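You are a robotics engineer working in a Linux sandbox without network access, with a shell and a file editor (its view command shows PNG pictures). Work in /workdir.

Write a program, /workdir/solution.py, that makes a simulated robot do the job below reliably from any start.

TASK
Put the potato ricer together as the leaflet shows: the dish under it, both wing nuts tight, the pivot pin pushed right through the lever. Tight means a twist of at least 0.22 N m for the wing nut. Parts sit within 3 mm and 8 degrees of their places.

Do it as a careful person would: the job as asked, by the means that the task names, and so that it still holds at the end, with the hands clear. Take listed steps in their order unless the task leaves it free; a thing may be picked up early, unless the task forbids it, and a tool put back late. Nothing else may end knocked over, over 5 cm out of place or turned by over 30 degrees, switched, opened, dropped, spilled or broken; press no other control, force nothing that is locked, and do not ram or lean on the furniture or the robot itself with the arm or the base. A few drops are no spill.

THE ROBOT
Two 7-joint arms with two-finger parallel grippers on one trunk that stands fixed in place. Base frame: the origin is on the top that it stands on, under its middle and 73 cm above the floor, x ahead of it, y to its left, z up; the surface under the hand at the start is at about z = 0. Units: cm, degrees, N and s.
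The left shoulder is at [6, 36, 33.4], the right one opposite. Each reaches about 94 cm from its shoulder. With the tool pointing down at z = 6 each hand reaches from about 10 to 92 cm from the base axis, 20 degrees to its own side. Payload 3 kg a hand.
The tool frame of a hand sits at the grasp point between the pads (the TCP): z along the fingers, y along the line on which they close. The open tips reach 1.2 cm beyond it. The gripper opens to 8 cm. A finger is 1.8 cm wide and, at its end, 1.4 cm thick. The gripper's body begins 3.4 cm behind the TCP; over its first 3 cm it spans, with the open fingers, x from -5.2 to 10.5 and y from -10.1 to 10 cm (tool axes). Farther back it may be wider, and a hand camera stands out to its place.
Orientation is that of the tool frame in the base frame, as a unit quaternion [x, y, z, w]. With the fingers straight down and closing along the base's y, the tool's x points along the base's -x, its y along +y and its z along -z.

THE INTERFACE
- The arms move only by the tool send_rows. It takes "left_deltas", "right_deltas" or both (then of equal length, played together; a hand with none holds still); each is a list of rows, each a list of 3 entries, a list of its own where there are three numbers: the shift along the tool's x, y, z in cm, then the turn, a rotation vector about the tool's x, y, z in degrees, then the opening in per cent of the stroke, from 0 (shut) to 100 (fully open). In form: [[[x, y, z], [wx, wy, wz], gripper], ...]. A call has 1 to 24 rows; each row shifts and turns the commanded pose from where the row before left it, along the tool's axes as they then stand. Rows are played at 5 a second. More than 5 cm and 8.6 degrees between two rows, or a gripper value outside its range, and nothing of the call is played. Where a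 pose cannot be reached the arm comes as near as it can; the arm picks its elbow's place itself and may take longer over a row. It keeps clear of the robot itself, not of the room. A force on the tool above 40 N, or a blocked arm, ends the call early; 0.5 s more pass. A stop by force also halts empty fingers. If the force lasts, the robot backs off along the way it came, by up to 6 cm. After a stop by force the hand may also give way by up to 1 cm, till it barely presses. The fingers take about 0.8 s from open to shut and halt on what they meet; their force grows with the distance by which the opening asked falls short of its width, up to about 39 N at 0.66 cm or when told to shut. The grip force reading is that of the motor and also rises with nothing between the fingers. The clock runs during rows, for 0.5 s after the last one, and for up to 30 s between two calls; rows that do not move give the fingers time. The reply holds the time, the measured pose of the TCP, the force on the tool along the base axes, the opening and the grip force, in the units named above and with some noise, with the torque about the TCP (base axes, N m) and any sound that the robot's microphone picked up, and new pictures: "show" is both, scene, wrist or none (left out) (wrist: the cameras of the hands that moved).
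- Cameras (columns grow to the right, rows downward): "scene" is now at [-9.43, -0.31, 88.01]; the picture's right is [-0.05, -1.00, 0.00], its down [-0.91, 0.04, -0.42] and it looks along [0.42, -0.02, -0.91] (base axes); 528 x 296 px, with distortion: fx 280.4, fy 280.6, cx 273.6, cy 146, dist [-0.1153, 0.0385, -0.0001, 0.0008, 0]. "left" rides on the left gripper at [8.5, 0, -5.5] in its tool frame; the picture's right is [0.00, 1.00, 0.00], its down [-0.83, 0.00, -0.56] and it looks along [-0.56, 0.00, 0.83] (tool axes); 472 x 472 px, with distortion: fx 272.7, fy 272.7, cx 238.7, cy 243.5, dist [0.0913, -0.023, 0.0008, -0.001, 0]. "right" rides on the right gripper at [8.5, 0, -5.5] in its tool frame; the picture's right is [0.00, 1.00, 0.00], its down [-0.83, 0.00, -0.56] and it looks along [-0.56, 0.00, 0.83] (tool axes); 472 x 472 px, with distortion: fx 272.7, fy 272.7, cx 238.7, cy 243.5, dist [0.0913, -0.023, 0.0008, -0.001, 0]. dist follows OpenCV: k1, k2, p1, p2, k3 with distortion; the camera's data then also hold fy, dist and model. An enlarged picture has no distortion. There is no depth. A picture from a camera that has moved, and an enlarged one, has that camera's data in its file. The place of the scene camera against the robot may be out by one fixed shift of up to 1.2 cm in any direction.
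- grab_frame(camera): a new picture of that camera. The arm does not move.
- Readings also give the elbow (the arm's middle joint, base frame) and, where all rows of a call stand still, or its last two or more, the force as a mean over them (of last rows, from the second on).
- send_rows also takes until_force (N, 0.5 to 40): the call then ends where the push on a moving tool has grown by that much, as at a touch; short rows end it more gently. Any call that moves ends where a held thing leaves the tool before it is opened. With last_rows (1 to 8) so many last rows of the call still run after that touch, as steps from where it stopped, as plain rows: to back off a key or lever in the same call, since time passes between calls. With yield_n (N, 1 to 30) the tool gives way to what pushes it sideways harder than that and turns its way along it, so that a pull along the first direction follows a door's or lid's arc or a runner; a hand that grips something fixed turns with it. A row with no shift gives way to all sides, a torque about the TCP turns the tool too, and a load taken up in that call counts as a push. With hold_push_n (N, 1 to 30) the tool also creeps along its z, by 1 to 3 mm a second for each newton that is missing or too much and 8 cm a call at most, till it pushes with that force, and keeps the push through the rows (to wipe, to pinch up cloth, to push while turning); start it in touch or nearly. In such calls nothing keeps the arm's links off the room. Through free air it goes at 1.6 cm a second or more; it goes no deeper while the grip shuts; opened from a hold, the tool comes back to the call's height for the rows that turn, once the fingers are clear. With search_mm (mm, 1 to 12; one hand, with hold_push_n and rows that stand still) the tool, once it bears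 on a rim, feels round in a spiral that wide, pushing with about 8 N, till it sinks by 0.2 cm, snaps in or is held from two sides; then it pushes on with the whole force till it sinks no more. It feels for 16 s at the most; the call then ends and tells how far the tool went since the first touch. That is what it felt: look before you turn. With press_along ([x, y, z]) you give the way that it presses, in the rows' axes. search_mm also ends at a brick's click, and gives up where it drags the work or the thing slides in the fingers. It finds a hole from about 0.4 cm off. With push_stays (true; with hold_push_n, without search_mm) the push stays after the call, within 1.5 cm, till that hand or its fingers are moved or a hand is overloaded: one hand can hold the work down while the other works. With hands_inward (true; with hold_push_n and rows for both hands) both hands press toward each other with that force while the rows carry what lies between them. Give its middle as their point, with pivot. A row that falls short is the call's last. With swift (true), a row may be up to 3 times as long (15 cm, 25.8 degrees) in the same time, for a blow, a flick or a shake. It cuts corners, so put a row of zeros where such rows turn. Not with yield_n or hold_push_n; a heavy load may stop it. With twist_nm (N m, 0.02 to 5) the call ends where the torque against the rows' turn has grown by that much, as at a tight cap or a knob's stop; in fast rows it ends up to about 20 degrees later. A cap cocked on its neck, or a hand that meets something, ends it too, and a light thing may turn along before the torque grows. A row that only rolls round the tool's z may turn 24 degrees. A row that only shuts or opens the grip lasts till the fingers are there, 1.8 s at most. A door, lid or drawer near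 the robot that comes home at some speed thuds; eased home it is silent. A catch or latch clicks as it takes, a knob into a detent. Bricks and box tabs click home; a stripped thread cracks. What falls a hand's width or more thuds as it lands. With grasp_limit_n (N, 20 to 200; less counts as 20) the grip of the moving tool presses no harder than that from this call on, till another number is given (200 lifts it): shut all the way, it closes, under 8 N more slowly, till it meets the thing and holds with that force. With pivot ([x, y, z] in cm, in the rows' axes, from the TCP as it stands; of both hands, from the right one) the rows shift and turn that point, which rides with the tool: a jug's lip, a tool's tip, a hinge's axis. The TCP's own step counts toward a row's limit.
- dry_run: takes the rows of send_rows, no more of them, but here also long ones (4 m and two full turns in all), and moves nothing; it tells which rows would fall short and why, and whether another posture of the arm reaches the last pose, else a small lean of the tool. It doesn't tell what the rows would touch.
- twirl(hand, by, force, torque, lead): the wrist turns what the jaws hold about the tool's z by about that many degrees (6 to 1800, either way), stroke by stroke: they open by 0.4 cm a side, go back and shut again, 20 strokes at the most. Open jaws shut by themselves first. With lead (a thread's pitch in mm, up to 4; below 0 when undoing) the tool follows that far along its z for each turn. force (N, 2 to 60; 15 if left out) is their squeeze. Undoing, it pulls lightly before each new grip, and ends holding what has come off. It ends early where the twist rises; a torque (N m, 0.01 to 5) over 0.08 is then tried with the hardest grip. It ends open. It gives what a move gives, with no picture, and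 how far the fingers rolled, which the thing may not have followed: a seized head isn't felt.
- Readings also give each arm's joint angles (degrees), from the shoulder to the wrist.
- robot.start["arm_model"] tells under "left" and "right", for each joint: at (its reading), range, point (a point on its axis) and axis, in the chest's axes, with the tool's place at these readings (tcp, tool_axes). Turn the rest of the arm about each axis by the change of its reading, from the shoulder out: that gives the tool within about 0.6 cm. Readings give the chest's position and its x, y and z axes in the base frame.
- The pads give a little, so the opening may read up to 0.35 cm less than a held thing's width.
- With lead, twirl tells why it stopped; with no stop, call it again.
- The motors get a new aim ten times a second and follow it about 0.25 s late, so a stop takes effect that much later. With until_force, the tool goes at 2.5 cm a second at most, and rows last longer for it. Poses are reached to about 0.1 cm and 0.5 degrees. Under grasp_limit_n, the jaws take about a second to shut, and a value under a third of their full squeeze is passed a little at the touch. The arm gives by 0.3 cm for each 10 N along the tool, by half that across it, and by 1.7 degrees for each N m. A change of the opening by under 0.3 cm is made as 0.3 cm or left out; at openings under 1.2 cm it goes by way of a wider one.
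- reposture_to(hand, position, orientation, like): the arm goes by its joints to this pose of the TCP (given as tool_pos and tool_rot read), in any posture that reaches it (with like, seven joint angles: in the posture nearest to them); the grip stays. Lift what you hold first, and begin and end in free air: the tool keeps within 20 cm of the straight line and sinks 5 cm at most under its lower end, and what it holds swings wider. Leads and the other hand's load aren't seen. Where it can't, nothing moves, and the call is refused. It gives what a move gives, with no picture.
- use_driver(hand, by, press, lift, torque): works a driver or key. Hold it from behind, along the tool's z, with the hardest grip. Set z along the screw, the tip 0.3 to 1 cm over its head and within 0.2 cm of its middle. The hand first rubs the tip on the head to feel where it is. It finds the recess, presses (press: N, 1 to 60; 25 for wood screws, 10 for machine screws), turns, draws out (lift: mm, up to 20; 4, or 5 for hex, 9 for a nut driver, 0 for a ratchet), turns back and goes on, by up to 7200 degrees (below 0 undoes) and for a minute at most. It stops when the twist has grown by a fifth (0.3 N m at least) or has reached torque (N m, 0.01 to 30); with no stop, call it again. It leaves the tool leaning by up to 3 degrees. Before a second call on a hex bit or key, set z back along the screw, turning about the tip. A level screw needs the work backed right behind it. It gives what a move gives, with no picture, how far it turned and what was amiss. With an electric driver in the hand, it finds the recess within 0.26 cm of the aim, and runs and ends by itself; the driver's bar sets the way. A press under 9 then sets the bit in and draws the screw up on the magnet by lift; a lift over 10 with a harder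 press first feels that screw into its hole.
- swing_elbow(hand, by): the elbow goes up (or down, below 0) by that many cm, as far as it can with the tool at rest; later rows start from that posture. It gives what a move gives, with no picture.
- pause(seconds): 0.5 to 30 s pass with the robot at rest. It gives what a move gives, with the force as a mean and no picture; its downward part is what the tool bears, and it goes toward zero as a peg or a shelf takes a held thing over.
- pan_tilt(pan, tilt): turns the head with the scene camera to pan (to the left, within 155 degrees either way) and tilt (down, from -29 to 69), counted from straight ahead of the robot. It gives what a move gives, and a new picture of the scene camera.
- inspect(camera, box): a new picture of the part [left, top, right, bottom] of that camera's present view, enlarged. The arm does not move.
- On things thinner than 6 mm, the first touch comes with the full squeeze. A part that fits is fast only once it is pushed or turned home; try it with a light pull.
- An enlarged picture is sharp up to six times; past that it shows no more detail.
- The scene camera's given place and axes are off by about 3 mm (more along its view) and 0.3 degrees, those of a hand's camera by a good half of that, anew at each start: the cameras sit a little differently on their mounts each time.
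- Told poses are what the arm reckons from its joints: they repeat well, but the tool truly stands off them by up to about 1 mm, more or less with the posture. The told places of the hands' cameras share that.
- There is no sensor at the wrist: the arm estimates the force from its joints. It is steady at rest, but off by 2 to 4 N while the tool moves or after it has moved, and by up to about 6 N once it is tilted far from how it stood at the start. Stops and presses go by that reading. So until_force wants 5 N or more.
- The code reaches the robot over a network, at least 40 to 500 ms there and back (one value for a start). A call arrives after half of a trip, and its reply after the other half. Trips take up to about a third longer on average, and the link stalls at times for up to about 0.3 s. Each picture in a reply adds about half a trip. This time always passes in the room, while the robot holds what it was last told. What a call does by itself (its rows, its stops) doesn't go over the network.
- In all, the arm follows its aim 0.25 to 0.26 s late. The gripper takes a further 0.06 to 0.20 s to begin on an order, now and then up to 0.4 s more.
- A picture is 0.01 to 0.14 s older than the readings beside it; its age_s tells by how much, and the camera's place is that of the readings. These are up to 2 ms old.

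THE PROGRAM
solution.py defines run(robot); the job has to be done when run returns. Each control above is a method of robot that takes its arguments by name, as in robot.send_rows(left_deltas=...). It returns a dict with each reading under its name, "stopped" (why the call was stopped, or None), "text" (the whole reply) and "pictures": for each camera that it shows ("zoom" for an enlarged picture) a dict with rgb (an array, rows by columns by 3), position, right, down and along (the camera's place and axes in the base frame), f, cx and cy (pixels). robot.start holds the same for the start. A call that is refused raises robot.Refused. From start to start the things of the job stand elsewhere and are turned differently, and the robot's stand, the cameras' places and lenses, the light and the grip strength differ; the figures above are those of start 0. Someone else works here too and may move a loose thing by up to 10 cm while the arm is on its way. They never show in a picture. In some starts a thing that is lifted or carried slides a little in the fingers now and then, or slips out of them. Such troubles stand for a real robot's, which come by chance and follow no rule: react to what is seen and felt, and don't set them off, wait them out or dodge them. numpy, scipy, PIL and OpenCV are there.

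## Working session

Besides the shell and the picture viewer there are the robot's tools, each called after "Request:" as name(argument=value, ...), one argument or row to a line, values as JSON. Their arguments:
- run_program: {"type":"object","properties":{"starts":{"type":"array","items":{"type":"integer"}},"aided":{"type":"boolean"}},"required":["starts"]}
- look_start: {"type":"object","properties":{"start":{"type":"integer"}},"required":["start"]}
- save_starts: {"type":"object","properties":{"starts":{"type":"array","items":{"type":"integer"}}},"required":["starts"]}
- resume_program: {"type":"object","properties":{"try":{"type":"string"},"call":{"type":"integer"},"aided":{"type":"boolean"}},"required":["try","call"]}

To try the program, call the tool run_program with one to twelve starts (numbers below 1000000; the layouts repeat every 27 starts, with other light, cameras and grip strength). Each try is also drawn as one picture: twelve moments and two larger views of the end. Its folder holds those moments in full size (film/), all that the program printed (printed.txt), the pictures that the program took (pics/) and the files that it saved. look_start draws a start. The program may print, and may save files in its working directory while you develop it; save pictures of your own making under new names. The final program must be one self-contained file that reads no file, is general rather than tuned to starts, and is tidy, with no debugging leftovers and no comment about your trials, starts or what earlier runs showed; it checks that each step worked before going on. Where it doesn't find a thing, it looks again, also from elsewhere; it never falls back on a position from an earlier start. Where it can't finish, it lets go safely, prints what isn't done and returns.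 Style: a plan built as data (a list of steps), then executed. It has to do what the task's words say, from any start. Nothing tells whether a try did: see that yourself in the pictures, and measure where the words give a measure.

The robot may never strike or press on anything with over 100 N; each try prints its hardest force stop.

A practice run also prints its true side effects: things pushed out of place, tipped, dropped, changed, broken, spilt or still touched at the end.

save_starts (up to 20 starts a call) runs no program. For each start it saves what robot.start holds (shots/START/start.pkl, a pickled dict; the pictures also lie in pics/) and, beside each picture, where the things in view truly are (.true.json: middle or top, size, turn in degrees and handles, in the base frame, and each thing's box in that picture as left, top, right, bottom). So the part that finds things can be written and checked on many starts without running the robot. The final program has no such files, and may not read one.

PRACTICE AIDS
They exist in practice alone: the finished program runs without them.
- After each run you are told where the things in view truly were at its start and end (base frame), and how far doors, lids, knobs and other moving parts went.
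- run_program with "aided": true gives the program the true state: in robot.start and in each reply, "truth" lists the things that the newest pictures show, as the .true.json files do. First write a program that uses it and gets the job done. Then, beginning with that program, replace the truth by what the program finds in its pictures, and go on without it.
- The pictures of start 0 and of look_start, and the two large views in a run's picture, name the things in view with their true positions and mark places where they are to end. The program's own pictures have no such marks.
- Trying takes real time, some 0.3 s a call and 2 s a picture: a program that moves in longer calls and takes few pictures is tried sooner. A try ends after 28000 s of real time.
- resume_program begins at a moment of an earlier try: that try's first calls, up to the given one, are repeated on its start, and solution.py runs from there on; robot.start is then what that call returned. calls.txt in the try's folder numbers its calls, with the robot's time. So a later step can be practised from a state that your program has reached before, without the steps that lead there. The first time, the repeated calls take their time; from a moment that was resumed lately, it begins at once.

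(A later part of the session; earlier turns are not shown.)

```bash
cd /workdir && cat dev/src/h_eyes.py dev/src/g_robot.py
```

```text
# ---------------------------------------------------------------- looking

KIT = ["dish", "bridge", "cradle", "lever", "pin", "sieve", "barrel", "plunger", "spacer", "spacer", "nut", "nut"]
TABLE = ((-8, -85), (90, 85))
LOOKOUTS = [(16, 58), (42, 48), (14, 0), (42, 0), (42, -48), (16, -58)]
LOOKOUT_HEIGHT = 42.0
HEAD_TILT = 64
LEAST_FROM_AFAR = {"leaflet": 0.25, "pin": 0.12, "nut": 0.14}
CLEAR_MATCH = 0.5
FAIR_MATCH = 0.3
POOR_MATCH = 0.2
ON_STAND = np.array([0.4, 0.4, 0.1, 0.2, 0.2, 1.5])
PERCHED = np.array([0.6, 0.6, 0.6, 6, 6, 6])

# How far a part may turn about its own axis as the fingers shut on it.
TURN_IN_GRIP = {"cradle": 8, "nut": 16}

# How far a part that sits in its place may seem to be shifted along its axes and turned about them.
SNUG = (0.4, 0.4, 0.4, 4.5, 4.5, 4)
PLAY = {"bridge": (0.4, 0.4, 0.4, 13, 4, 4), "nut": (0.4, 0.4, 0.4, 5, 5, 8), "lever": (0.3, 1.3, 0.1, 1, 4, 2)}


class Eyes:
    """Keeps the places of the things up to date."""

    def __init__(self, body, arms):
        self.body, self.room, self.arms = body, body.room, arms
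        self.mistaken = []

    def mosaic(self, camera, wide, low, high):
        """A plan view of a rectangle of the table, put together from enlarged pictures."""
        pixels = wide.project(grid(*zip(low, high), [0]))
        first, last = pixels.min(0).clip(0, wide.size), pixels.max(0).clip(0, wide.size)
        span = wide.size * wide.focus[0] / (480 + 4.2 * wide.eye[2])
        counts = np.ceil((last - first) / span / 0.95).clip(1).astype(int)
        corners = grid(*(np.linspace(*each) for each in zip(first, last - span, counts)))
        tiles = [View(self.body.zoom(camera, np.array([corner, corner + span])), wide.pose, wide.balls, wide.hand)
                 for corner in corners]
        return plan_view(tiles, low, high, 9)

    def overview(self):
        """The table as the head's camera sees it."""
        for arm in self.arms.values():
            arm.rest()
        picture = self.body.lenses["scene"] = self.body.call("pan_tilt", pan=0, tilt=HEAD_TILT)["pictures"]["scene"]
        wide = View(picture, balls=self.room.screens(np.array(picture["position"])), hand=FIXTURES.shapes)
        return self.mosaic("scene", wide, *TABLE)

    def lookout(self, x, y):
        """The table round a spot as a hand's camera sees it from high up: a list of one view, or of none."""
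        target, options = np.array([x, y, 0]), []
        middle = target + (np.clip(32 - x, -14, 16), 0, LOOKOUT_HEIGHT)
        for side in (side for side in SIDES if not self.arms[side].held):
            space = Space(self.room, side)
            for eye, yaw in itertools.product(middle + grid((-5, 5), (-10, 0, 10), [0]), range(0, 360, 30)):
                along = unit(target - eye)
                right = unit(np.cross(along, rotation(Z, yaw) @ X))
                camera = frame(eye, np.array([right, np.cross(along, right), along]).T)
                options.append(space.follow([camera @ inverse(MOUNT)], FULL_OPENING))
        way = cheapest(options)
        if way is None:
            return []
        arm = self.arms[way.side]
        self.arms[other(arm.side)].rest()
        arm.swing(way.posture)
        if arm.opening < FULL_OPENING:
            arm.grip(FULL_OPENING)
        return [self.mosaic(arm.side, arm.view(), (x - 25, y - 30), (x + 25, y + 30))]

    def recognise(self, views, thing, known, ways, spread):
        """Where the views show a part that is more likely within some spread of its present pose; or None."""
        def likelihood(pose):
            errors = sum(thing.name == name and length(pose[:2, 3] - spot) < 2 for name, spot in self.mistaken)
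            return 0.6 ** errors / (1 + max(0, length((pose - thing.pose)[:2, 3]) / spread - 1) ** 2)

        score, pose = identify(views, thing, known, ways, likelihood)
        return pose if score > LEAST_FROM_AFAR.get(thing.name, 0.17) else None

    def add(self, views, name, near, spread):
        thing = Thing(name, near)
        thing.pose = self.recognise(views, thing, self.room.present(), thing.attitudes()[:1], spread)
        if thing.pose is not None:
            self.room.things.append(thing)
        return thing.pose is not None

    def survey(self):
        """Find the leaflet, the kit and the free places on the table."""
        self.room.things = []
        views = [self.overview()]
        if not (self.add(views, "stand", shift(30), 100) and self.add(views, "leaflet", self.room.stand.pose, 50)):
            raise Trouble("the stand or the leaflet was not found")
        stand, missing = self.room.stand, KIT
        spots = sorted(LOOKOUTS, key=lambda spot: length(spot - stand.pose[:2, 3]))
        for group in (spots[:4], spots[4:]):
            views += [view for spot in sorted(group, key=LOOKOUTS.index) for view in self.lookout(*spot)]
            stand.pose = confirm(views, stand, self.room.present(stand)).pose
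            missing = [name for name in missing if not self.add(views, name, stand.pose, 50)]
            if not missing:
                self.room.clutter, self.room.unusable = chart(views, self.room.things)
                return
        raise Trouble("not found: " + ", ".join(missing))

    def seek(self, thing):
        """Find a part that is not where it was thought to be; others near it may have moved as well."""
        near, views = thing.pose[:2, 3], []
        whole, parts = (self.room.assembly(), self.room.fitted()) if thing.name == "stand" else (thing, [])
        spots = [near] + sorted(LOOKOUTS, key=lambda spot: length(spot - near))
        for group in (spots[:1], spots[1:2], spots[2:4], spots[4:]):
            views += [view for spot in group for view in self.lookout(*spot)]
            for each in self.room.loose():
                if each is not thing and not each.lost and not self.is_held(each) and views:
                    self.review(views, each)
            pose = self.recognise(views, whole, self.room.present(thing, *parts), whole.attitudes(), 30)
            if pose is not None:
                self.room.put(thing, pose)
                return
        raise Trouble(f"the {thing.name} was not found")

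    def doubt(self, thing):
        """Take a part for lost, and its last place for less likely."""
        self.mistaken.append((thing.name, thing.pose[:2, 3]))
        thing.lost = True

    def is_held(self, thing):
        return any(arm.held is thing for arm in self.arms.values())

    def review(self, views, thing):
        """Follow a part that has been pushed, if its place is in plain view and empty."""
        known = self.room.present(thing)
        if max(view.shows(thing.cloud(), known).mean() for view in views) > 0.9 and confirm(views, thing, known).score < 0.1:
            pose = self.recognise(views, thing, known, thing.attitudes(), 10)
            if pose is not None:
                self.room.put(thing, pose)

    def locate(self, arm, thing):
        """Find a part exactly, from close above where it was thought to be; tells whether it is there."""
        view, others = arm.look(thing.cloud(), 2.5), self.room.present(thing)
        if thing.cloud()[:, 2].min() > 1:
            match = fit(view, thing, others, (0.7, 0.7, 0.7, 0), PERCHED)
        else:
            match = fit_resting(view, thing, others, 1.5, 10)
            if match.score < CLEAR_MATCH:
                middle = carry(thing.pose, thing.model.middle)
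                starts = turned_starts(thing, middle, thing.attitudes()) if thing.name in ("nut", "pin") else [
                    thing.at(frame(middle) @ turn(Z, yaw) @ frame(-middle) @ thing.pose) for yaw in (-25, 25)]
                match = best([match] + [fit_resting(view, each, others, 1.5, 19) for each in starts])
            match = best([match] + [fit_resting(view, each, others, 0.7, 10) for each in thing.at(match.pose).lookalikes()])
        if match.score < FAIR_MATCH:
            print("not located", thing.name, round(match.score, 2))  # DEBUG
            self.doubt(thing)
            return False
        self.room.put(thing, match.pose)
        note("located", thing, match.score)  # DEBUG
        return True

    def still_there(self, arm, thing):
        """Whether a part has stayed where it was while the fingers came down round it."""
        view, others = arm.look(thing.cloud(), 1.2), self.room.present(thing)
        match = fit(view, thing, others, (0.4, 0.4, 0.4, 0), PERCHED / 3, certain=True)
        print("there", thing.name, untwist(inverse(thing.pose) @ match.pose), round(match.score, 2), mark())  # DEBUG
        return match.score > POOR_MATCH

    def gauge_hold(self, arm):
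        """Measure how the held part sits in the fingers; tells whether that is much as it was thought.
        The lever is left out: the camera has it edge on."""
        thing, before = arm.held, arm.hold
        if thing.name == "lever":
            return True
        view, others = arm.look(thing.cloud(), 1.2), self.room.present(thing)
        twirl = TURN_IN_GRIP.get(thing.name, 0)
        match = fit_held(view, thing, others, arm.pose, range(-twirl, twirl + 1, 4), [0], (0.06, 0.7))
        slid = fit_held(view, thing.at(match.pose), others, arm.pose, [0], [0], (0.7, 0.7))
        match = slid if slid.score > 1.06 * match.score else match
        if match.score < FAIR_MATCH:
            slid = fit_held(view, thing, others, arm.pose, [0], range(-48, 49, 12), (1.4, 1.4))
            match = slid if slid.score > 1.2 * match.score + 0.08 else match
        print("hold", thing.name, untwist(inverse(arm.pose) @ match.pose @ inverse(before)), round(match.score, 2))  # DEBUG
        if match.score > 0.1:
            thing.pose, arm.hold = match.pose, inverse(arm.pose) @ match.pose
        note("held", thing, match.score)  # DEBUG
        return np.less(apart(inverse(before), inverse(arm.hold)), (0.5, 4)).all()

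    def gauge_stand(self, arm, guide, seat):
        """Correct the place of the stand, and of all that is on it, by a guide that has its seat on it.
        If the guide does not show well, make sure at least that the whole has not been moved."""
        stand = self.room.stand
        thing = Thing(guide, stand.pose @ seat)
        others = [each for each in self.room.present(stand) if each.name != guide]
        match = fit(arm.look(thing.cloud(), 1.5), thing, others, (0.7, 0.7, 0, 2 * bool(thing.model.symmetry)), ON_STAND)
        print("guide", guide, untwist(inverse(thing.pose) @ match.pose), round(match.score, 2))  # DEBUG
        if match.score < FAIR_MATCH:
            thing, others = self.room.assembly(), self.room.present(stand, *self.room.fitted())
            view = arm.look(thing.cloud(), 1.5)
            match = best(fit(view, thing, others, size * np.array([1, 1, 0, 4]), ON_STAND * (size, size, 1, 1, 1, size), True)
                         for size in (0.5, 2.5))
            print("whole", untwist(inverse(thing.pose) @ match.pose), round(match.score, 2))  # DEBUG
            if match.score < FAIR_MATCH:
                self.seek(stand)
                raise Trouble("the stand was not seen where it was thought to be")
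            if np.less(apart(thing.pose, match.pose), (0.35, 2)).all():
                return
        self.room.put(stand, level(match.pose) @ inverse(level(thing.pose)) @ stand.pose)
        note("stand", stand, match.score)  # DEBUG

    def gauge_nut(self, arm, nut):
        """Measure where a wing nut sits on its stud, and how it is turned."""
        view, doubt = arm.look(nut.cloud(), 1.2), np.array([0.3, 0.3, 0.5, 0.5, 0.5, 20])
        starts = [nut.at(nut.pose @ turn(Z, yaw)) for yaw in range(0, 180, 30)]
        match = best(fit(view, each, [], (0.5, 0.5, 0.9, 16), doubt) for each in starts)
        print("nut", untwist(inverse(nut.pose) @ match.pose), match.pose[2, 3].round(2), round(match.score, 2))  # DEBUG
        if match.score < FAIR_MATCH:
            self.seek(self.room.stand)
            raise Trouble("the wing nut was not seen on its stud")
        nut.pose = shift(z=match.pose[2, 3]) @ level(match.pose)
        note("nut", nut, match.score)  # DEBUG

    def gauge_lever(self, arm, lever):
        """Measure where the lever lies along its slots."""
        view, doubt = arm.look(lever.cloud(), 1), np.array([0.2, 0.6, 0.02, 0.1, 0.1, 0.5])
        match = fit(view, lever, self.room.present(), (0.2, 1.5, 0, 0), doubt, certain=True)
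        print("lever", untwist(inverse(lever.pose) @ match.pose), round(match.score, 2))  # DEBUG
        if match.score > FAIR_MATCH:
            lever.pose = lever.pose @ shift(y=(inverse(lever.pose) @ match.pose)[1, 3])
        note("lever", lever, match.score)  # DEBUG

    def find_on_stand(self, arm, thing, play, rise):
        """Where a part is that has either slid to its seat, where it has some play, or stopped up to rise above it."""
        view, others = arm.look(np.vstack([thing.cloud(), thing.cloud() + rise * Z]), 1), self.room.present(thing)
        reach, doubt = (*0.8 * play[:3], 0), 0.5 * play
        starts = [thing.at(thing.pose @ turn(X, tilt)) for tilt in spaced(-play[3], play[3], 10)]
        seated = best(fit(view, each, others, reach, doubt) for each in starts)
        print("seat", thing.name, untwist(inverse(thing.pose) @ seated.pose), round(seated.score, 2))  # DEBUG
        if seated.score > CLEAR_MATCH:
            return seated
        starts = [thing.at(shift(z=height) @ thing.pose) for height in spaced(0, rise + 1, 1.5)]
        perched = best(fit(view, each, others, (1, 1, 0.8, 0), PERCHED) for each in starts)
        print("perched", thing.name, untwist(inverse(thing.pose) @ perched.pose), round(perched.score, 2))  # DEBUG
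        return perched if perched.score > 1.3 * seated.score + 0.1 else seated

    def check_seat(self, arm, thing, rise=0.0, least=POOR_MATCH):
        """Make sure that a part that was let go sits in its place, with a second look from higher up if in doubt."""
        play, match = np.array(PLAY.get(thing.name, SNUG)), NO_MATCH
        for lift in (0, 5):
            if lift:
                arm.move(shift(z=lift) @ arm.pose)
            match = best([self.find_on_stand(arm, thing, play, rise), match])
            if match.score > least and np.less(np.abs(untwist(inverse(thing.pose) @ match.pose)), play + 0.2)[:5].all():
                note("seated", thing, match.score)  # DEBUG
                return
        thing.pose, thing.lost = thing.pose if match.score < least else match.pose, match.score < least
        raise Trouble(f"the {thing.name} does not sit in its place")

# ---------------------------------------------------------------- the robot

class Body:
    """The link to the robot, with its latest readings."""

    def __init__(self, robot, room):
        self.robot, self.room = robot, room
        self.readings = {}
        self.note(robot.start)
        self.lenses = dict(robot.start["pictures"])

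    def note(self, reply):
        self.readings.update(reply)
        self.room.joints = {side: np.array(self.readings[side + "_joint angles"]) for side in SIDES}

    def call(self, control, **arguments):
        try:
            reply = getattr(self.robot, control)(**arguments)
        except self.robot.Refused as refusal:
            raise Refusal(f"{control} was refused: {refusal}") from refusal
        self.note(reply)
        return reply

    def zoom(self, camera, pixels):
        """An enlarged picture of the part of a camera's view that holds these pixels."""
        size = np.array(self.lenses[camera]["rgb"].shape[1::-1])
        low, high = pixels.min(0).clip(0, size), pixels.max(0).clip(0, size)
        span = size * np.clip(((high - low) / size).max(), 1 / 6, 1)
        corner = np.clip((low + high - span) / 2, 0, size - span)
        box = np.r_[corner, corner + span].round().astype(int).tolist()
        return self.call("inspect", camera=camera, box=box)["pictures"]["zoom"]


class Arm:
    """One arm with its gripper and camera."""

    def __init__(self, body, side):
        self.body, self.room, self.side = body, body.room, side
        self.opening = FULL_OPENING
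        self.mount = MOUNT
        self.held = self.hold = self.grasp = self.task = None
        self.way_out = 0.0
        self.regrip = False

    def reading(self, name):
        return self.body.readings[f"{self.side}_{name}"]

    @property
    def pose(self):
        return frame(self.reading("tool_pos"), Rotation.from_quat(self.reading("tool_rot")).as_matrix())

    @property
    def joints(self):
        return self.room.joints[self.side]

    @property
    def width(self):
        return self.reading("gripper_width")

    def row(self, step=np.zeros(6)):
        return [step[:3].tolist(), step[3:].tolist(), 100 * min(1.0, self.opening / FULL_OPENING)]

    def rows(self, start, end, stride):
        size, angle = apart(start, end)
        count = max(1, int(np.ceil(max(size / stride, angle / 8))))
        poses = [between(start, end, index / count) for index in range(count + 1)]
        return [self.row(untwist(inverse(first) @ second)) for first, second in zip(poses, poses[1:])]

    def send(self, rows, **options):
        """Play rows; tells whether they were stopped."""
        for first in range(0, len(rows), 24):
            if self.call("send_rows", **{self.side + "_deltas": rows[first:first + 24]}, **options):
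                return True
        return False

    def call(self, control, **arguments):
        """Use a control that moves the arm, minding what it holds; tells whether the move was stopped."""
        stopped, thing = self.body.call(control, **arguments)["stopped"], self.held
        if thing:
            thing.pose = self.pose @ self.hold
            if self.width < max(0.15, 0.3 * self.grasp.width) or "left the tool" in (stopped or ""):
                self.held, self.task, thing.lost = None, None, True
                raise Slip(f"the {thing.name} slipped out of the {self.side} hand")
        return bool(stopped)

    def attempt(self, *goals, stride=4.0, **options):
        """Go through goals in straight lines; tells whether the tool got there unhindered."""
        poses = [self.pose, *goals]
        stopped = self.send([row for leg in zip(poses, poses[1:]) for row in self.rows(*leg, stride)], **options)
        size, angle = apart(self.pose, goals[-1])
        return not stopped and size < 0.8 and angle < 3

    def move(self, *goals, **options):
        if not self.attempt(*goals, **options):
            raise Trouble(f"the {self.side} hand was held up")

    def grip(self, opening, **options):
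        self.opening = opening
        self.send([self.row()], **options)

    def roll(self, angle, stride, lead=0.0, **options):
        """Turn about the tool's z, advancing by lead for each full turn; tells whether that was stopped."""
        count = max(1, int(np.ceil(abs(angle) / stride)))
        return self.send([self.row(np.array([0, 0, lead / 360, 0, 0, 1]) * angle / count)] * count, **options)

    def swing(self, joints):
        """Go to a posture through free air."""
        self.withdraw()
        if np.abs(joints - self.joints).max() < 1:
            return
        load = carry(self.hold, self.held.model.cloud[::8]) if self.held else np.zeros((0, 3))
        space = Space(self.room, self.side, [self.held], other_rests=False)
        for posture in space.route(self.joints, joints, load):
            self.reposture(posture)

    def reposture(self, joints, halvings=3):
        """Go straight to a posture; in two halves if the robot refuses the whole."""
        pose = tool_pose(self.side, joints)
        try:
            stopped = self.call("reposture_to", hand=self.side, position=pose[:3, 3].tolist(), like=joints.tolist(),
                                orientation=Rotation.from_matrix(pose[:3, :3]).as_quat().tolist())
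        except Refusal:
            if not halvings:
                self.room.refused[self.side].append(joints)
                raise
            for posture in ((self.joints + joints) / 2, joints):
                self.reposture(posture, halvings - 1)
        else:
            if stopped or apart(self.pose, pose)[0] > 1.5:
                raise Trouble(f"the {self.side} arm was held up")

    def enter(self, way, opening):
        """Go along a way from above, all but its last pose."""
        self.task = way.poses[-1]
        self.swing(way.posture)
        self.way_out, self.opening = way.poses[0][2, 3], opening
        self.move(*way.poses[:-1])

    def withdraw(self):
        """Go straight up to where the hand came down from."""
        rise, self.way_out = self.way_out - self.pose[2, 3], 0.0
        if rise > 0.5:
            self.attempt(shift(z=min(rise, 1.5)) @ self.pose, shift(z=rise) @ self.pose, stride=3)

    def rest(self):
        if np.abs(self.joints - REST).max() > 8:
            self.swing(REST)

    def view(self):
        """The whole view of the hand's camera, without a new picture."""
        pose = self.pose @ self.mount
        hand = [block(*box, pose=self.pose) for box in np.add(finger_boxes(self.width) + HAND_BOXES[:1], (-0.1, 0.1))]
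        return View(self.body.lenses[self.side], pose, self.room.screens(pose[:3, 3]), hand + FIXTURES.shapes)

    def look(self, points, border=0.0):
        """A picture by the hand's camera, enlarged to these points and a border round them."""
        wide = self.view()
        around = np.vstack([points + border * way for way in (X, -X, Y, -Y)])
        return View(self.body.zoom(self.side, wide.project(around)), wide.pose, wide.balls, wide.hand)

    def calibrate(self):
        """Find how the camera sits on the hand, from where it shows the pads."""
        self.grip(3.0)
        pads = Model([block((-0.9, 0.9), sorted((side * (self.width / 2 + inner), side * (self.width / 2 + outer))),
                            (-0.6, 0.92), "black")
                      for side in (-1, 1) for inner, outer in ((0.02, 0.95), (0.95, 1.42))])
        thing = Thing("pads", self.pose, pads)
        view = self.look(thing.cloud(), 0.7)
        view.hand = ()
        score, pose = fit(view, thing, [], (0.7, 0.7, 0.7, 0), np.array([1, 1, 1, 1e-3, 1e-3, 1e-3]))
        self.mount = inverse(pose) @ self.pose @ self.mount
        print("mount", self.side, (self.mount - MOUNT)[:3, 3], round(score, 2))  # DEBUG
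```

Request:
run_program(
  starts=[28,32,50,29,31,35,37,40],
  aided=true,
)

```text
start 28: the program ran to its end; ended at 1023 s after 616 calls; force stops 0; side effects: none; picture: runs/035_start28/film.png
truly, at the start (base frame, cm): ricer stand middle [21.9, -23.8, 9.2], turned -95.0 degrees; mash dish middle [14.4, -2.2, 2.2], turned -111.0 degrees; spacer tube middle [9.2, 11.3, 2.8], turned -101.0 degrees; spacer tube middle [15.0, 12.1, 2.8], turned -61.0 degrees; ricer cradle middle [34.0, 2.7, 0.5], turned -93.0 degrees; ricing sieve middle [34.7, -13.4, 1.0], turned -91.0 degrees; ricer barrel middle [38.7, -26.5, 3.0], turned -105.0 degrees; ricer plunger middle [35.3, -38.4, 5.5], turned -79.0 degrees; ricer lever middle [21.9, -60.6, 0.9], turned -113.0 degrees; pivot pin middle [31.9, -50.3, 1.0], turned -66.0 degrees; wing nut middle [14.2, 17.7, 1.0], turned -98.0 degrees; wing nut middle [37.1, -48.9, 1.0], turned -78.0 degrees; ricer leaflet middle [54.8, -20.0, 13.3], turned -91.0 degrees
truly, at the end (base frame, cm): ricer stand middle [29.9, 0.4, 9.2], turned -119.0 degrees; mash dish middle [29.9, 0.4, 3.7], turned 167.0 degrees; spacer tube middle [26.4, -5.7, 4.3], turned -122.0 degrees; spacer tube middle [33.3, 6.5, 4.3], turned -77.0 degrees; ricer cradle middle [29.9, 0.5, 7.5], turned -119.0 degrees; ricing sieve middle [29.8, 0.6, 8.4], turned -114.0 degrees; ricer barrel middle [29.8, 0.6, 10.7], turned 175.0 degrees; ricer plunger middle [29.8, 0.5, 13.2], turned -159.0 degrees; ricer bridge middle [30.1, 0.3, 18.2], turned -119.0 degrees; ricer lever middle [26.3, 2.4, 19.5], turned -119.0 degrees; pivot pin middle [33.7, -3.0, 19.4], turned -119.0 degrees; wing nut middle [33.3, 6.5, 17.8], turned -160.0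 degrees; wing nut middle [26.4, -5.7, 17.8], turned -155.0 degrees
While trying to slip on the second spacer: reposture_to was refused: it found no way there; nothing moved.
While trying to put on the second wing nut: the nut slipped out of the right hand.
The potato ricer is put together.

start 32: the program ran to its end; ended at 985 s after 545 calls; force stops 0; side effects: none; picture: runs/035_start32/film.png
truly, at the start (base frame, cm): ricer stand middle [27.4, -22.1, 9.2], turned -79.0 degrees; mash dish middle [11.6, -16.2, 2.2], turned -115.0 degrees; spacer tube middle [17.2, 0.0, 2.8], turned -72.0 degrees; spacer tube middle [22.6, 7.4, 2.8], turned -63.0 degrees; ricer cradle middle [36.2, -0.6, 0.5], turned -92.0 degrees; ricing sieve middle [41.3, -14.7, 1.0], turned -90.0 degrees; ricer barrel middle [41.4, -27.3, 3.0], turned -101.0 degrees; ricer plunger middle [40.8, -38.2, 5.5], turned -89.0 degrees; ricer bridge middle [23.6, -45.1, 2.4], turned -82.0 degrees; ricer lever middle [27.6, -60.7, 0.9], turned -106.0 degrees; pivot pin middle [36.7, -47.8, 1.0], turned -89.0 degrees; wing nut middle [24.9, 14.9, 1.0], turned -52.0 degrees; wing nut middle [42.7, -50.3, 1.0], turned -76.0 degrees; ricer leaflet middle [58.3, -20.9, 13.3], turned -87.0 degrees
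truly, at the end (base frame, cm): ricer stand middle [30.4, -1.7, 9.2], turned -110.0 degrees; mash dish middle [30.5, -1.7, 3.7], turned 176.0 degrees; spacer tube middle [28.0, -8.3, 4.3], turned -81.0 degrees; spacer tube middle [32.7, 4.9, 4.3], turned -61.0 degrees; ricer cradle middle [30.3, -1.6, 7.5], turned -110.0 degrees; ricing sieve middle [30.3, -1.6, 8.4], turned 160.0 degrees; ricer barrel middle [30.3, -1.7, 10.7], turned -171.0 degrees; ricer plunger middle [30.4, -1.7, 13.2], turned 1.0 degrees; ricer bridge middle [30.6, -1.7, 18.2], turned -110.0 degrees; ricer lever middle [26.6, -0.4, 19.5], turned -109.0 degrees; pivot pin middle [34.7, -4.4, 19.4], turned -110.0 degrees; wing nut middle [32.7, 4.9, 17.8], turned -148.0 degrees; wing nut middle [28.0, -8.3, 17.8], turned 36.0 degrees
While trying to slide the cradle down the posts: the fingers did not close properly on the cradle.
The potato ricer is put together.

start 50: the program ran to its end; ended at 1120 s after 620 calls; force stops 0; side effects: none; picture: runs/035_start50/film.png
truly, at the start (base frame, cm): ricer stand middle [24.2, -30.9, 9.2], turned -80.0 degrees; mash dish middle [7.9, -20.1, 2.2], turned -109.0 degrees; spacer tube middle [13.9, -5.8, 2.8], turned -119.0 degrees; spacer tube middle [17.1, 0.8, 2.8], turned -57.0 degrees; ricer cradle middle [34.5, -3.4, 0.5], turned -107.0 degrees; ricing sieve middle [38.1, -19.5, 1.0], turned -92.0 degrees; ricer barrel middle [38.6, -36.5, 3.0], turned -85.0 degrees; ricer plunger middle [31.7, -47.4, 5.5], turned -69.0 degrees; ricer lever middle [27.8, -70.9, 0.9], turned -86.0 degrees; wing nut middle [22.2, 4.7, 1.0], turned -64.0 degrees; wing nut middle [40.4, -60.0, 1.0], turned -79.0 degrees; ricer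 leaflet middle [54.7, -28.9, 13.3], turned -90.0 degrees
truly, at the end (base frame, cm): ricer stand middle [29.8, -4.3, 9.2], turned -109.0 degrees; mash dish middle [30.0, -4.3, 3.7], turned -141.0 degrees; spacer tube middle [27.5, -10.9, 4.3], turned -76.0 degrees; spacer tube middle [32.1, 2.3, 4.3], turned -66.0 degrees; ricer cradle middle [29.8, -4.3, 7.5], turned -109.0 degrees; ricing sieve middle [29.9, -4.2, 8.4], turned -145.0 degrees; ricer barrel middle [29.9, -4.2, 10.7], turned -136.0 degrees; ricer plunger middle [29.9, -4.3, 13.2], turned -19.0 degrees; ricer bridge middle [30.0, -4.4, 18.2], turned -109.0 degrees; ricer lever middle [26.0, -3.0, 19.5], turned -108.0 degrees; pivot pin middle [34.2, -7.0, 19.4], turned -109.0 degrees; wing nut middle [32.1, 2.3, 17.8], turned -147.0 degrees; wing nut middle [27.5, -10.9, 17.8], turned 36.0 degrees
While trying to put the bridge on the posts: the bridge slipped out of the left hand.
The potato ricer is put together.

start 29: the program ran to its end; ended at 1084 s after 542 calls; force stops 0; side effects: none; picture: runs/035_start29/film.png
truly, at the start (base frame, cm): ricer stand middle [21.6, -16.2, 9.2], turned -106.0 degrees; mash dish middle [17.9, 3.2, 2.2], turned -121.0 degrees; spacer tube middle [13.3, 14.7, 2.8], turned -76.0 degrees; spacer tube middle [25.9, 16.3, 2.8], turned -60.0 degrees; ricer cradle middle [39.8, 5.7, 0.5], turned -96.0 degrees; ricing sieve middle [38.0, -8.9, 1.0], turned -89.0 degrees; ricer barrel middle [42.5, -21.7, 3.0], turned -91.0 degrees; ricer plunger middle [40.9, -31.9, 5.5], turned -101.0 degrees; ricer bridge middle [24.6, -39.1, 2.4], turned -75.0 degrees; ricer lever middle [33.4, -56.2, 0.9], turned -114.0 degrees; pivot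 pin middle [38.6, -44.3, 1.0], turned -81.0 degrees; wing nut middle [51.5, -41.1, 1.0], turned -67.0 degrees; ricer leaflet middle [59.3, -15.8, 13.3], turned -85.0 degrees; short vented board middle [41.5, -80.5, 3.2], turned -90.0 degrees; short vented board middle [37.5, -80.5, 3.2], turned -90.0 degrees; short vented board middle [45.5, -80.5, 3.2], turned -90.0 degrees
truly, at the end (base frame, cm): ricer stand middle [26.6, 1.2, 9.2], turned -110.0 degrees; mash dish middle [26.6, 1.2, 3.7], turned -131.0 degrees; spacer tube middle [24.2, -5.4, 4.3], turned -47.0 degrees; spacer tube middle [28.9, 7.7, 4.3], turned -96.0 degrees; ricer cradle middle [26.6, 1.1, 7.5], turned -110.0 degrees; ricing sieve middle [26.6, 1.1, 8.4], turned -78.0 degrees; ricer barrel middle [26.6, 1.1, 10.7], turned -60.0 degrees; ricer plunger middle [26.6, 1.1, 13.2], turned -51.0 degrees; ricer bridge middle [26.8, 1.1, 18.2], turned -110.0 degrees; ricer lever middle [22.8, 2.6, 19.5], turned -109.0 degrees; pivot pin middle [30.9, -1.6, 19.4], turned -109.0 degrees; wing nut middle [28.9, 7.8, 17.8], turned -144.0 degrees; wing nut middle [24.2, -5.4, 17.8], turned 24.0 degrees
The potato ricer is put together.

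start 31: the program ran to its end; ended at 655 s after 636 calls; force stops 1, the hardest at 40 N; side effects: none; picture: runs/035_start31/film.png
truly, at the start (base frame, cm): ricer stand middle [27.4, 33.1, 9.2], turned -86.0 degrees; mash dish middle [26.4, 52.0, 2.2], turned -96.0 degrees; spacer tube middle [27.1, 67.9, 2.8], turned -72.0 degrees; spacer tube middle [17.9, 61.8, 2.8], turned -83.0 degrees; ricer cradle middle [41.1, 55.5, 0.5], turned -98.0 degrees; ricing sieve middle [41.0, 39.7, 1.0], turned -66.0 degrees; ricer barrel middle [43.0, 27.6, 3.0], turned -96.0 degrees; ricer plunger middle [39.1, 14.0, 5.5], turned -64.0 degrees; ricer bridge middle [19.6, 11.9, 2.4], turned -82.0 degrees; ricer lever middle [17.9, -3.7, 0.9], turned -87.0 degrees; pivot pin middle [31.1, 12.4, 1.0], turned -125.0 degrees; wing nut middle [32.9, 69.7, 1.0], turned -105.0 degrees; wing nut middle [32.7, -1.5, 1.0], turned -42.0 degrees; ricer leaflet middle [58.6, 34.5, 13.3], turned -90.0 degrees; green lid knob middle [23.5, -17.5, 1.7], turned 180.0 degrees
truly, at the end (base frame, cm): ricer stand middle [27.8, 11.9, 9.2], turned -80.0 degrees; mash dish middle [27.8, 11.9, 3.7], turned -133.0 degrees; spacer tube middle [29.1, 5.0, 4.3], turned 166.0 degrees; spacer tube middle [26.5, 18.8, 4.3], turned 177.0 degrees; ricer cradle middle [27.8, 11.8, 15.0], turned 100.0 degrees; ricing sieve middle [41.0, 39.7, 1.0], turned -66.0 degrees; ricer barrel middle [43.0, 27.6, 3.0], turned -96.0 degrees; ricer plunger middle [39.1, 14.0, 5.5], turned -64.0 degrees; ricer bridge middle [42.0, -9.8, 2.4], turned 9.0 degrees; ricer lever middle [17.9, -3.7, 0.9], turned -87.0 degrees; pivot pin middle [41.9, 3.9, 1.0], turned 10.0 degrees; wing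 nut middle [32.9, 69.7, 1.0], turned -105.0 degrees; wing nut middle [32.7, -1.5, 1.0], turned -42.0 degrees
While trying to slide the cradle down the posts: the cradle does not sit in its place.
While trying to slide the cradle down the posts: the cradle slipped out of the right hand.
While trying to slide the cradle down the posts: the cradle was not found.
While trying to slide the cradle down the posts: the cradle was not found.
While trying to slide the cradle down the posts: the cradle was not found.
While trying to slide the cradle down the posts: the cradle was not found.
While trying to slide the cradle down the posts: the cradle was not found.
While trying to slide the cradle down the posts: the cradle was not found.
Not done: slide the cradle down the posts; put the sieve in the cradle; put the barrel in the sieve; put the plunger in the barrel; put the bridge on the posts; put on the first wing nut; tighten the first wing nut; put on the second wing nut; tighten the second wing nut; lay the lever in the bridge; line up the eye of the lever; put the pivot pin in; press the pivot pin home; take the hands away.

start 35: the program ran to its end; ended at 1227 s after 726 calls; force stops 0; side effects: none; picture: runs/035_start35/film.png
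truly, at the start (base frame, cm): ricer stand middle [24.2, 34.1, 9.2], turned -76.0 degrees; ricer cradle middle [35.8, 57.3, 0.5], turned -81.0 degrees; ricing sieve middle [40.2, 41.1, 1.0], turned -88.0 degrees; ricer barrel middle [40.4, 28.6, 3.0], turned -113.0 degrees; ricer plunger middle [38.1, 18.2, 5.5], turned -83.0 degrees; ricer bridge middle [18.5, 10.1, 2.4], turned -78.0 degrees; ricer lever middle [41.9, -2.0, 0.9], turned -97.0 degrees; pivot pin middle [48.2, 13.0, 1.0], turned -96.0 degrees; wing nut middle [32.7, 69.9, 1.0], turned -97.0 degrees; wing nut middle [53.9, 9.2, 1.0], turned -89.0 degrees; ricer leaflet middle [57.3, 38.7, 13.3], turned -90.0 degrees; green lid knob middle [23.5, -17.5, 1.7], turned 180.0 degrees; short vented board middle [45.5, -30.5, 3.2], turned -90.0 degrees; short vented board middle [41.5, -30.5, 3.2], turned -90.0 degrees; short vented board middle [37.5, -30.5, 3.2], turned -90.0 degrees
truly, at the end (base frame, cm): ricer stand middle [27.3, 0.6, 9.2], turned -82.0 degrees; mash dish middle [27.5, 0.6, 3.7], turned -153.0 degrees; spacer tube middle [26.3, 7.5, 4.3], turned -143.0 degrees; spacer tube middle [28.3, -6.4, 4.3], turned -125.0 degrees; ricer cradle middle [27.3, 0.7, 7.5], turned 98.0 degrees; ricing sieve middle [27.3, 0.7, 8.4], turned -151.0 degrees; ricer barrel middle [27.3, 0.7, 10.7], turned -34.0 degrees; ricer plunger middle [27.4, 0.6, 13.2], turned -65.0 degrees; ricer bridge middle [27.5, 0.6, 18.2], turned -82.0 degrees; ricer lever middle [45.9, 4.0, 0.9], turned 38.0 degrees; pivot pin middle [48.2, 13.0, 1.0], turned -96.0 degrees; wing nut middle [43.1, 60.4, 1.0], turned -130.0 degrees; wing nut middle [26.3, 7.5, 17.8], turned -131.0 degrees
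While trying to slide the cradle down the posts: the cradle slipped out of the left hand.
While trying to put on the second wing nut: the nut slipped out of the left hand.
While trying to put on the second wing nut: no hand can get at the nut.
While trying to put on the second wing nut: no hand can get at the nut.
While trying to put on the second wing nut: the nut was not found.
While trying to put on the second wing nut: no hand can get at the nut.
While trying to put on the second wing nut: the nut was not found.
While trying to put on the second wing nut: the nut was not found.
While trying to put on the second wing nut: the nut was not found.
Not done: put on the second wing nut; tighten the second wing nut; lay the lever in the bridge; line up the eye of the lever; put the pivot pin in; press the pivot pin home; take the hands away.

start 37: the program ran to its end; ended at 1016 s after 558 calls; force stops 0; side effects: none; picture: runs/035_start37/film.png
truly, at the start (base frame, cm): ricer stand middle [22.6, -19.4, 9.2], turned -101.0 degrees; mash dish middle [13.0, 2.0, 2.2], turned -106.0 degrees; spacer tube middle [14.7, 13.5, 2.8], turned -58.0 degrees; spacer tube middle [31.0, 16.7, 2.8], turned -73.0 degrees; ricer cradle middle [40.6, 6.9, 0.5], turned -95.0 degrees; ricing sieve middle [36.6, -8.6, 1.0], turned -99.0 degrees; ricer barrel middle [35.9, -22.3, 3.0], turned -81.0 degrees; ricer plunger middle [41.3, -33.2, 5.5], turned -129.0 degrees; ricer bridge middle [24.5, -40.8, 2.4], turned -92.0 degrees; ricer lever middle [21.3, -56.6, 0.9], turned -88.0 degrees; pivot pin middle [36.4, -46.5, 1.0], turned -65.0 degrees; wing nut middle [31.0, 9.5, 1.0], turned -98.0 degrees; wing nut middle [42.7, -49.4, 1.0], turned -70.0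 degrees; ricer leaflet middle [58.3, -23.0, 13.3], turned -89.0 degrees; green lid knob middle [23.5, -67.5, 1.7], turned -180.0 degrees; short vented board middle [37.5, -80.5, 3.2], turned -90.0 degrees
truly, at the end (base frame, cm): ricer stand middle [25.5, -3.6, 9.2], turned -102.0 degrees; mash dish middle [25.6, -3.6, 3.7], turned 153.0 degrees; spacer tube middle [24.0, -10.5, 4.3], turned -41.0 degrees; spacer tube middle [27.0, 3.3, 4.3], turned -55.0 degrees; ricer cradle middle [25.5, -3.6, 7.5], turned -102.0 degrees; ricing sieve middle [25.5, -3.7, 8.4], turned -81.0 degrees; ricer barrel middle [25.5, -3.7, 10.7], turned -104.0 degrees; ricer plunger middle [25.6, -3.6, 13.2], turned -65.0 degrees; ricer bridge middle [25.8, -3.6, 18.2], turned -102.0 degrees; ricer lever middle [21.6, -2.8, 19.5], turned -101.0 degrees; pivot pin middle [30.2, -5.7, 19.4], turned -101.0 degrees; wing nut middle [27.0, 3.2, 17.8], turned -138.0 degrees; wing nut middle [24.1, -10.5, 17.8], turned 43.0 degrees
While trying to put the plunger in the barrel: the plunger slipped out of the left hand.
While trying to put the plunger in the barrel: the plunger slipped out of the right hand.
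The potato ricer is put together.

start 40: the program ran to its end; ended at 1068 s after 598 calls; force stops 0; side effects: none; picture: runs/035_start40/film.png
truly, at the start (base frame, cm): ricer stand middle [24.0, -20.4, 9.2], turned -98.0 degrees; mash dish middle [20.3, -1.7, 2.2], turned -104.0 degrees; spacer tube middle [10.5, -3.2, 2.8], turned -65.0 degrees; spacer tube middle [24.2, 7.5, 2.8], turned -98.0 degrees; ricer cradle middle [37.0, 1.4, 0.5], turned -104.0 degrees; ricing sieve middle [39.6, -15.7, 1.0], turned -92.0 degrees; ricer barrel middle [37.8, -27.8, 3.0], turned -52.0 degrees; ricer plunger middle [36.3, -39.5, 5.5], turned -69.0 degrees; ricer bridge middle [23.0, -44.9, 2.4], turned -83.0 degrees; ricer lever middle [31.8, -60.8, 0.9], turned -107.0 degrees; pivot pin middle [44.3, -37.8, 1.0], turned -93.0 degrees; wing nut middle [21.7, 19.6, 1.0], turned -115.0 degrees; wing nut middle [42.8, -48.3, 1.0], turned -80.0 degrees; ricer leaflet middle [58.5, -23.0, 13.3], turned -86.0 degrees
truly, at the end (base frame, cm): ricer stand middle [29.9, -2.0, 9.2], turned -126.0 degrees; mash dish middle [30.1, -2.1, 3.7], turned -71.0 degrees; spacer tube middle [25.9, -7.6, 4.3], turned -30.0 degrees; spacer tube middle [34.0, 3.8, 4.3], turned -83.0 degrees; ricer cradle middle [29.9, -2.0, 7.5], turned 54.0 degrees; ricing sieve middle [29.9, -2.0, 8.4], turned -39.0 degrees; ricer barrel middle [29.8, -2.0, 10.7], turned -177.0 degrees; ricer plunger middle [29.8, -2.1, 13.2], turned 44.0 degrees; ricer bridge middle [30.0, -2.2, 18.2], turned -125.0 degrees; ricer lever middle [26.5, 0.3, 19.5], turned -125.0 degrees; pivot pin middle [33.2, -5.9, 19.4], turned -125.0 degrees; wing nut middle [34.0, 3.7, 17.8],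 turned -163.0 degrees; wing nut middle [25.8, -7.7, 17.8], turned 20.0 degrees
The potato ricer is put together.
```

```bash
cd /workdir && awk '/== step 6/,0' runs/035_start31/dbg.txt | head -70
```

```text
(no output)
```

```bash
cd /workdir && awk '/== step 13/,0' runs/035_start35/dbg.txt | head -90; cat dev/calls.py; cat tmp/w7.py
```

```text
"""python3 dev/calls.py run first last [side] [thing]"""
exec(open('/workdir/dev/L.py').read())
log=load(sys.argv[1]); a,b=int(sys.argv[2]),int(sys.argv[3])
for c in log[a:b+1]:
    kw=c['kw']; h=kw.get('hand') or kw.get('camera') or next((s for s in SIDES if s+'_deltas' in kw),None)
    if h not in SIDES: print(c['i'],c['name']); continue
    s=c['state']; T=toolpose(c,h); rows=kw.get(h+'_deltas',[])
    tr=[ (t['centre'],t['yaw'],t['tilt']) for t in c['reply'].get('truth') or [] if len(sys.argv)>4 and NAMES.get(t['name'])==sys.argv[4]]
    print(c['i'],c['name'][:4],h[0],'t%.1f'%s['time'],len(rows),np.round(np.sum([r[0]+r[1] for r in rows],0),2) if rows else '',round(rows[-1][2]*.08,1) if rows else '',{k:v for k,v in kw.items() if k in('twist_nm','until_force','search_mm')} or '','->',T[:3,3],'yaw %.0f tilt %.1f'%(yaw_of(T),180-tilt_of(T)),'w',s[h+'_gripper_width'],s[h+'_finger_force'],'F',s[h+'_wrist_force'],'M',s[h+'_moment'],(c['reply'].get('stopped') or '')[:40],tr or '')
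exec(open('/workdir/dev/L.py').read())
ims=[]
for a in sys.argv[2:]:
    run,i,*names=a.split(':'); i=int(i); log=load(run); v=replay_view(log,i,mounts_of(run))
    ims.append(draw(v,[t for t in true_things(log,i) if t.name in names]))
sheet('a.png',ims,int(sys.argv[1]))
```

```bash
cd /workdir && ls runs/035_start31 | head -30; grep -n "==" runs/035_start31/dbg.txt | head -30; cat dev/rec.py
```

```text
calls.txt
ckpt0.pkl
ckpt1.pkl
ckpt2.pkl
ckpt3.pkl
ckpt4.pkl
ckpt5.pkl
ckpt6.pkl
dbg.txt
film
film.png
log.pkl
pics
printed.txt
solution.py
1:== 0 get ready 0.0 #0 cpu 1
4:== 1 find the parts 14.9 #9 cpu 1
19:== 2 set the stand within reach 43.5 #63 cpu 45
55:== 3 put the dish in its ring 187.3 #118 cpu 65
72:== 4 slip on the first spacer 226.3 #139 cpu 74
88:== 5 slip on the second spacer 265.2 #161 cpu 82
104:== 6 slide the cradle down the posts 305.0 #183 cpu 90

# ==== DEV ONLY ====
import pickle, time as _time, traceback
_dbg=open('dbg.txt','w'); _print=print
def print(*a,**k):
    k.pop('file',None); _print(*a,file=_dbg,flush=True,**k)
    if str(a[0]).startswith(('While','Not done','The potato')): _print(*a)
np.set_printoptions(precision=2, suppress=True, linewidth=200)
NAMES={'ricer stand':'stand','mash dish':'dish','spacer tube':'spacer','ricer cradle':'cradle','ricing sieve':'sieve','ricer barrel':'barrel','ricer plunger':'plunger','ricer bridge':'bridge','ricer lever':'lever','pivot pin':'pin','wing nut':'nut','ricer leaflet':'leaflet'}
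def true_pose(t):
    n=NAMES[t['name']]; c=t['centre']; P=flat(c[0],c[1],t['yaw'],t['foot_top_z'][0])
    return P@{'bridge':shift(0,-0.35),'pin':shift(0.1),'leaflet':turn(Z,0)@shift(0,-9.65)}.get(n,np.eye(4))
class Rec:
    def __init__(s,robot):
        s.tag=''; s.r=robot; s.start={**({k:v for k,v in pickle.load(open('/workdir/runs/%s/ckpt%d.pkl'%RESUME,'rb'))['readings'].items()} if RESUME else {}),'pictures':{},**robot.start}; s.Refused=robot.Refused; s.log=[]; s.truth=[]; s.add('start',{},robot.start); s.tag=''
    def add(s,name,kw,r):
        e={k:v for k,v in r.items() if k!='pictures'}
        e['pictures']={c:{k:(cv2.imencode('.png',v)[1] if k=='rgb' else v) for k,v in p.items()} for c,p in (r.get('pictures') or {}).items()}
        s.log.append((name,kw,e,getattr(s,'tag','')))
        for t in r.get('truth') or []:
            if t['name'] not in NAMES: continue
            same=[u for u in s.truth if u['name']==t['name']]
            if t['name'] in('spacer tube','wing nut'):
                same.sort(key=lambda u:length(np.subtract(u['centre'],t['centre'])))
                if len(same)<2 and same and length(np.subtract(same[0]['centre'],t['centre']))>1: same=[]
            if same: s.truth.remove(same[0])
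            s.truth.append(t)
    def __getattr__(s,name):
        def f(**kw):
            try: r=getattr(s.r,name)(**kw)
            except s.Refused as e:
                s.log.append((name,kw,{'refused':str(e)},s.tag)); print('   #%d REFUSED'%(len(s.log)-1),name,e); raise
            s.add(name,kw,r)
            odd=[l for l in r.get('text','').split('\n') if not l.startswith(('left_','right_','chest','head pan','time','right joints','left joints','stops so far','taken','stopped in')) and l.strip() and 'of its own' not in l]
            if r.get('stopped') or odd: print('   #%d'%(len(s.log)-1),name,(r.get('stopped') or '')[:90],'|'.join(odd)[:200])
            return r
        return f
    def save(s): pickle.dump(s.log,open('log.pkl','wb'))
REC=[]
def mark(): return '#%d cpu %.0f'%(len(REC[0].log)-1,_time.process_time()) if REC else ''
def note(label,thing,score):
    ts=[t for e in (REC[0].log[-1][2],) for t in e.get('truth') or [] if NAMES.get(t['name'])==thing.name] if REC else []
    if not ts: print('  ',label,thing.name,'%.2f'%score,thing.pose[:3,3],round(yaw_of(thing.pose),1),'tilt %.1f'%tilt_of(thing.pose),mark()); return
    t=min(ts,key=lambda t:length(np.subtract(t['centre'],thing.pose[:3,3]))); P=true_pose(t); sy=thing.model.symmetry
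    print('  ',label,thing.name,'%.2f'%score,'err',(thing.pose-P)[:3,3],'yaw %.1f'%((yaw_of(thing.pose)-yaw_of(P)+180/sy)%(360/sy)-180/sy) if sy else '','tilt %.1f/%s'%(tilt_of(thing.pose),t['tilt']),mark())
RESUME=None; STOP_AT=99
def checkpoint(job,index,step):
    """saves the state before each step; with RESUME=(run, step) skips to it"""
    if index>=STOP_AT: return True
    if RESUME and index<=RESUME[1]:
        if index<RESUME[1]: return True
        S=pickle.load(open('/workdir/runs/%s/ckpt%d.pkl'%RESUME,'rb')); R=job.room
        R.things=[Thing(n,p) for n,p,_,_ in S['things']]
        for t,(_,_,f,l) in zip(R.things,S['things']): t.fitted,t.lost=f,l
        R.clutter,R.unusable,R.mishaps,job.eyes.mistaken=S['room']; job.body.lenses=S['lenses']
        for h,a in job.arms.items(): a.opening,a.mount,a.way_out=S[h]
        job.body.note({**S['readings'],**{k:v for k,v in job.body.readings.items() if k!='pictures'}})
    print('==',index,step.title,job.body.readings['time'],mark())
    if REC:
        R=job.room; S=dict(things=[(t.name,t.pose,t.fitted,t.lost) for t in R.things],room=(R.clutter,R.unusable,R.mishaps,job.eyes.mistaken),lenses=job.body.lenses,readings={k:v for k,v in job.body.readings.items() if k!='pictures'})
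        for h,a in job.arms.items(): S[h]=(a.opening,a.mount,a.way_out)
        pickle.dump(S,open('ckpt%d.pkl'%index,'wb'))
work=run
def run(robot):
    rec=Rec(robot); REC[:]=[rec]
    try: work(rec)
    except Exception: print(traceback.format_exc()); _print(traceback.format_exc()[-300:])
    rec.save()
def sync(rec,room):
    room.things=[Thing(NAMES[t['name']],true_pose(t)) for t in rec.truth]
```

```bash
cd /workdir && awk '/^== 6/,0' runs/035_start31/dbg.txt | head -70
```

```text
== 6 slide the cradle down the posts 305.0 #183 cpu 90
plan cradle left 31.7 0.0
   located cradle 0.85 err [-0.03 -0.09  0.  ] yaw 0.6 tilt 0.0/0 #187 cpu 91
there cradle [-0.02 -0.02  0.03  0.06 -0.39 -0.05] 0.75 #190 cpu 92
grip cradle 0.75 23.7
hold cradle [ 0.03 -0.01  0.04 -0.08 -1.89  0.47] 0.67
   held cradle 0.67 err [-0.02 -0.03  0.3 ] yaw 0.1 tilt 2.0/2 #193 cpu 93
hold cradle [ 0.01 -0.01  0.01 -0.01 -0.11  0.02] 0.63
   held cradle 0.63 err [-0.04  0.01  0.74] yaw 0.5 tilt 0.1/3 #196 cpu 95
guide posts [ 0.03  0.08  0.04 -0.   -0.03 -0.26] 0.51
   stand stand 0.51 err [0.   0.02 0.  ] yaw 0.2 tilt 0.0/0 #197 cpu 95
   #199 send_rows stopped in row 18 (left hand): the force on the tool changed by as much as was asked; the  
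lower cradle 7.38 [-0.03 -0.02  7.38] [-1.8, -1.7, 1.3] #199 cpu 95
   #200 send_rows stopped in row 3 (left hand): the force on the tool changed by as much as was asked; the c 
lower cradle 7.3 [-0.01 -0.03  7.3 ] [-5.9, -0.9, 4.1] #200 cpu 95
hold cradle [-0.13  0.11 -0.06  2.96  8.04 -0.11] 0.66
   held cradle 0.66 err [-0.    0.16  1.68] yaw 0.3 tilt 8.6/9 #201 cpu 96
   #202 send_rows stopped in row 4 (left hand): the held thing left the tool; the commanded pose is now the  
seat cradle [-0.36  0.27 -0.14 -0.4  -0.12 -0.36] 0.12
perched cradle [-0.13  0.1   7.23 -2.75  3.26  0.8 ] 0.49
seat cradle [-0.28  0.3  -0.05 -0.98 -0.47  0.36] 0.13
perched cradle [-0.06  0.09  7.19 -1.85  3.43  1.18] 0.55
While trying to slide the cradle down the posts: the cradle does not sit in its place.
plan cradle right 11.0 0.0
   located cradle 0.79 err [0.04 0.08 1.53] yaw 0.4 tilt 9.1/9 #213 cpu 101
there cradle [-0.01 -0.01  0.02  0.75  0.9  -0.39] 0.7 #216 cpu 101
grip cradle 0.75 23.8
   #218 send_rows stopped in row 3 (right hand): the held thing left the tool; the commanded pose is now the 
While trying to slide the cradle down the posts: the cradle slipped out of the right hand.
identify cradle 
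identify cradle 0.02@36,21/0
identify cradle 0.02@36,21/0 0.01@22,1/0
identify cradle 0.02@36,21/0 0.01@22,1/0
While trying to slide the cradle down the posts: the cradle was not found.
identify cradle 0.04@31,-3/0
identify cradle 0.03@31,-3/0 0.02@37,21/0
identify cradle 0.02@37,21/0 0.02@31,-1/0 0.00@22,1/0
identify cradle 0.02@37,21/0 0.02@31,-1/0 0.00@22,1/0
While trying to slide the cradle down the posts: the cradle was not found.
identify cradle 
identify cradle 0.02@36,20/0
identify cradle 0.02@36,20/0 0.00@23,1/0
identify cradle 0.02@36,20/0 0.00@23,1/0
While trying to slide the cradle down the posts: the cradle was not found.
identify cradle 0.04@31,-3/0
identify cradle 0.03@31,-3/0 0.02@37,21/0
identify cradle 0.02@37,21/0 0.01@22,1/0 0.01@31,-1/0
identify cradle 0.02@37,21/0 0.01@22,1/0 0.01@31,-1/0
While trying to slide the cradle down the posts: the cradle was not found.
identify cradle 
identify cradle 0.02@36,21/0
identify cradle 0.02@36,21/0 0.01@19,23/0 0.00@22,1/0
identify cradle 0.02@36,21/0 0.01@19,23/0 0.00@22,1/0
While trying to slide the cradle down the posts: the cradle was not found.
identify cradle 
identify cradle 0.02@36,22/0
identify cradle 0.02@36,22/0 0.01@25,2/0 0.00@19,23/0
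identify cradle 0.02@36,22/0 0.01@25,2/0 0.00@19,23/0
While trying to slide the cradle down the posts: the cradle was not found.
Not done: slide the cradle down the posts; put the sieve in the cradle; put the barrel in the sieve; put the plunger in the barrel; put the bridge on the posts; put on the first wing nut; tighten the first wing nut; put on the second wing nut; tighten the second wing nut; lay the lever in the bridge; line up the eye of the lever; put the pivot pin in; press the pivot pin home; take the hands away.
```

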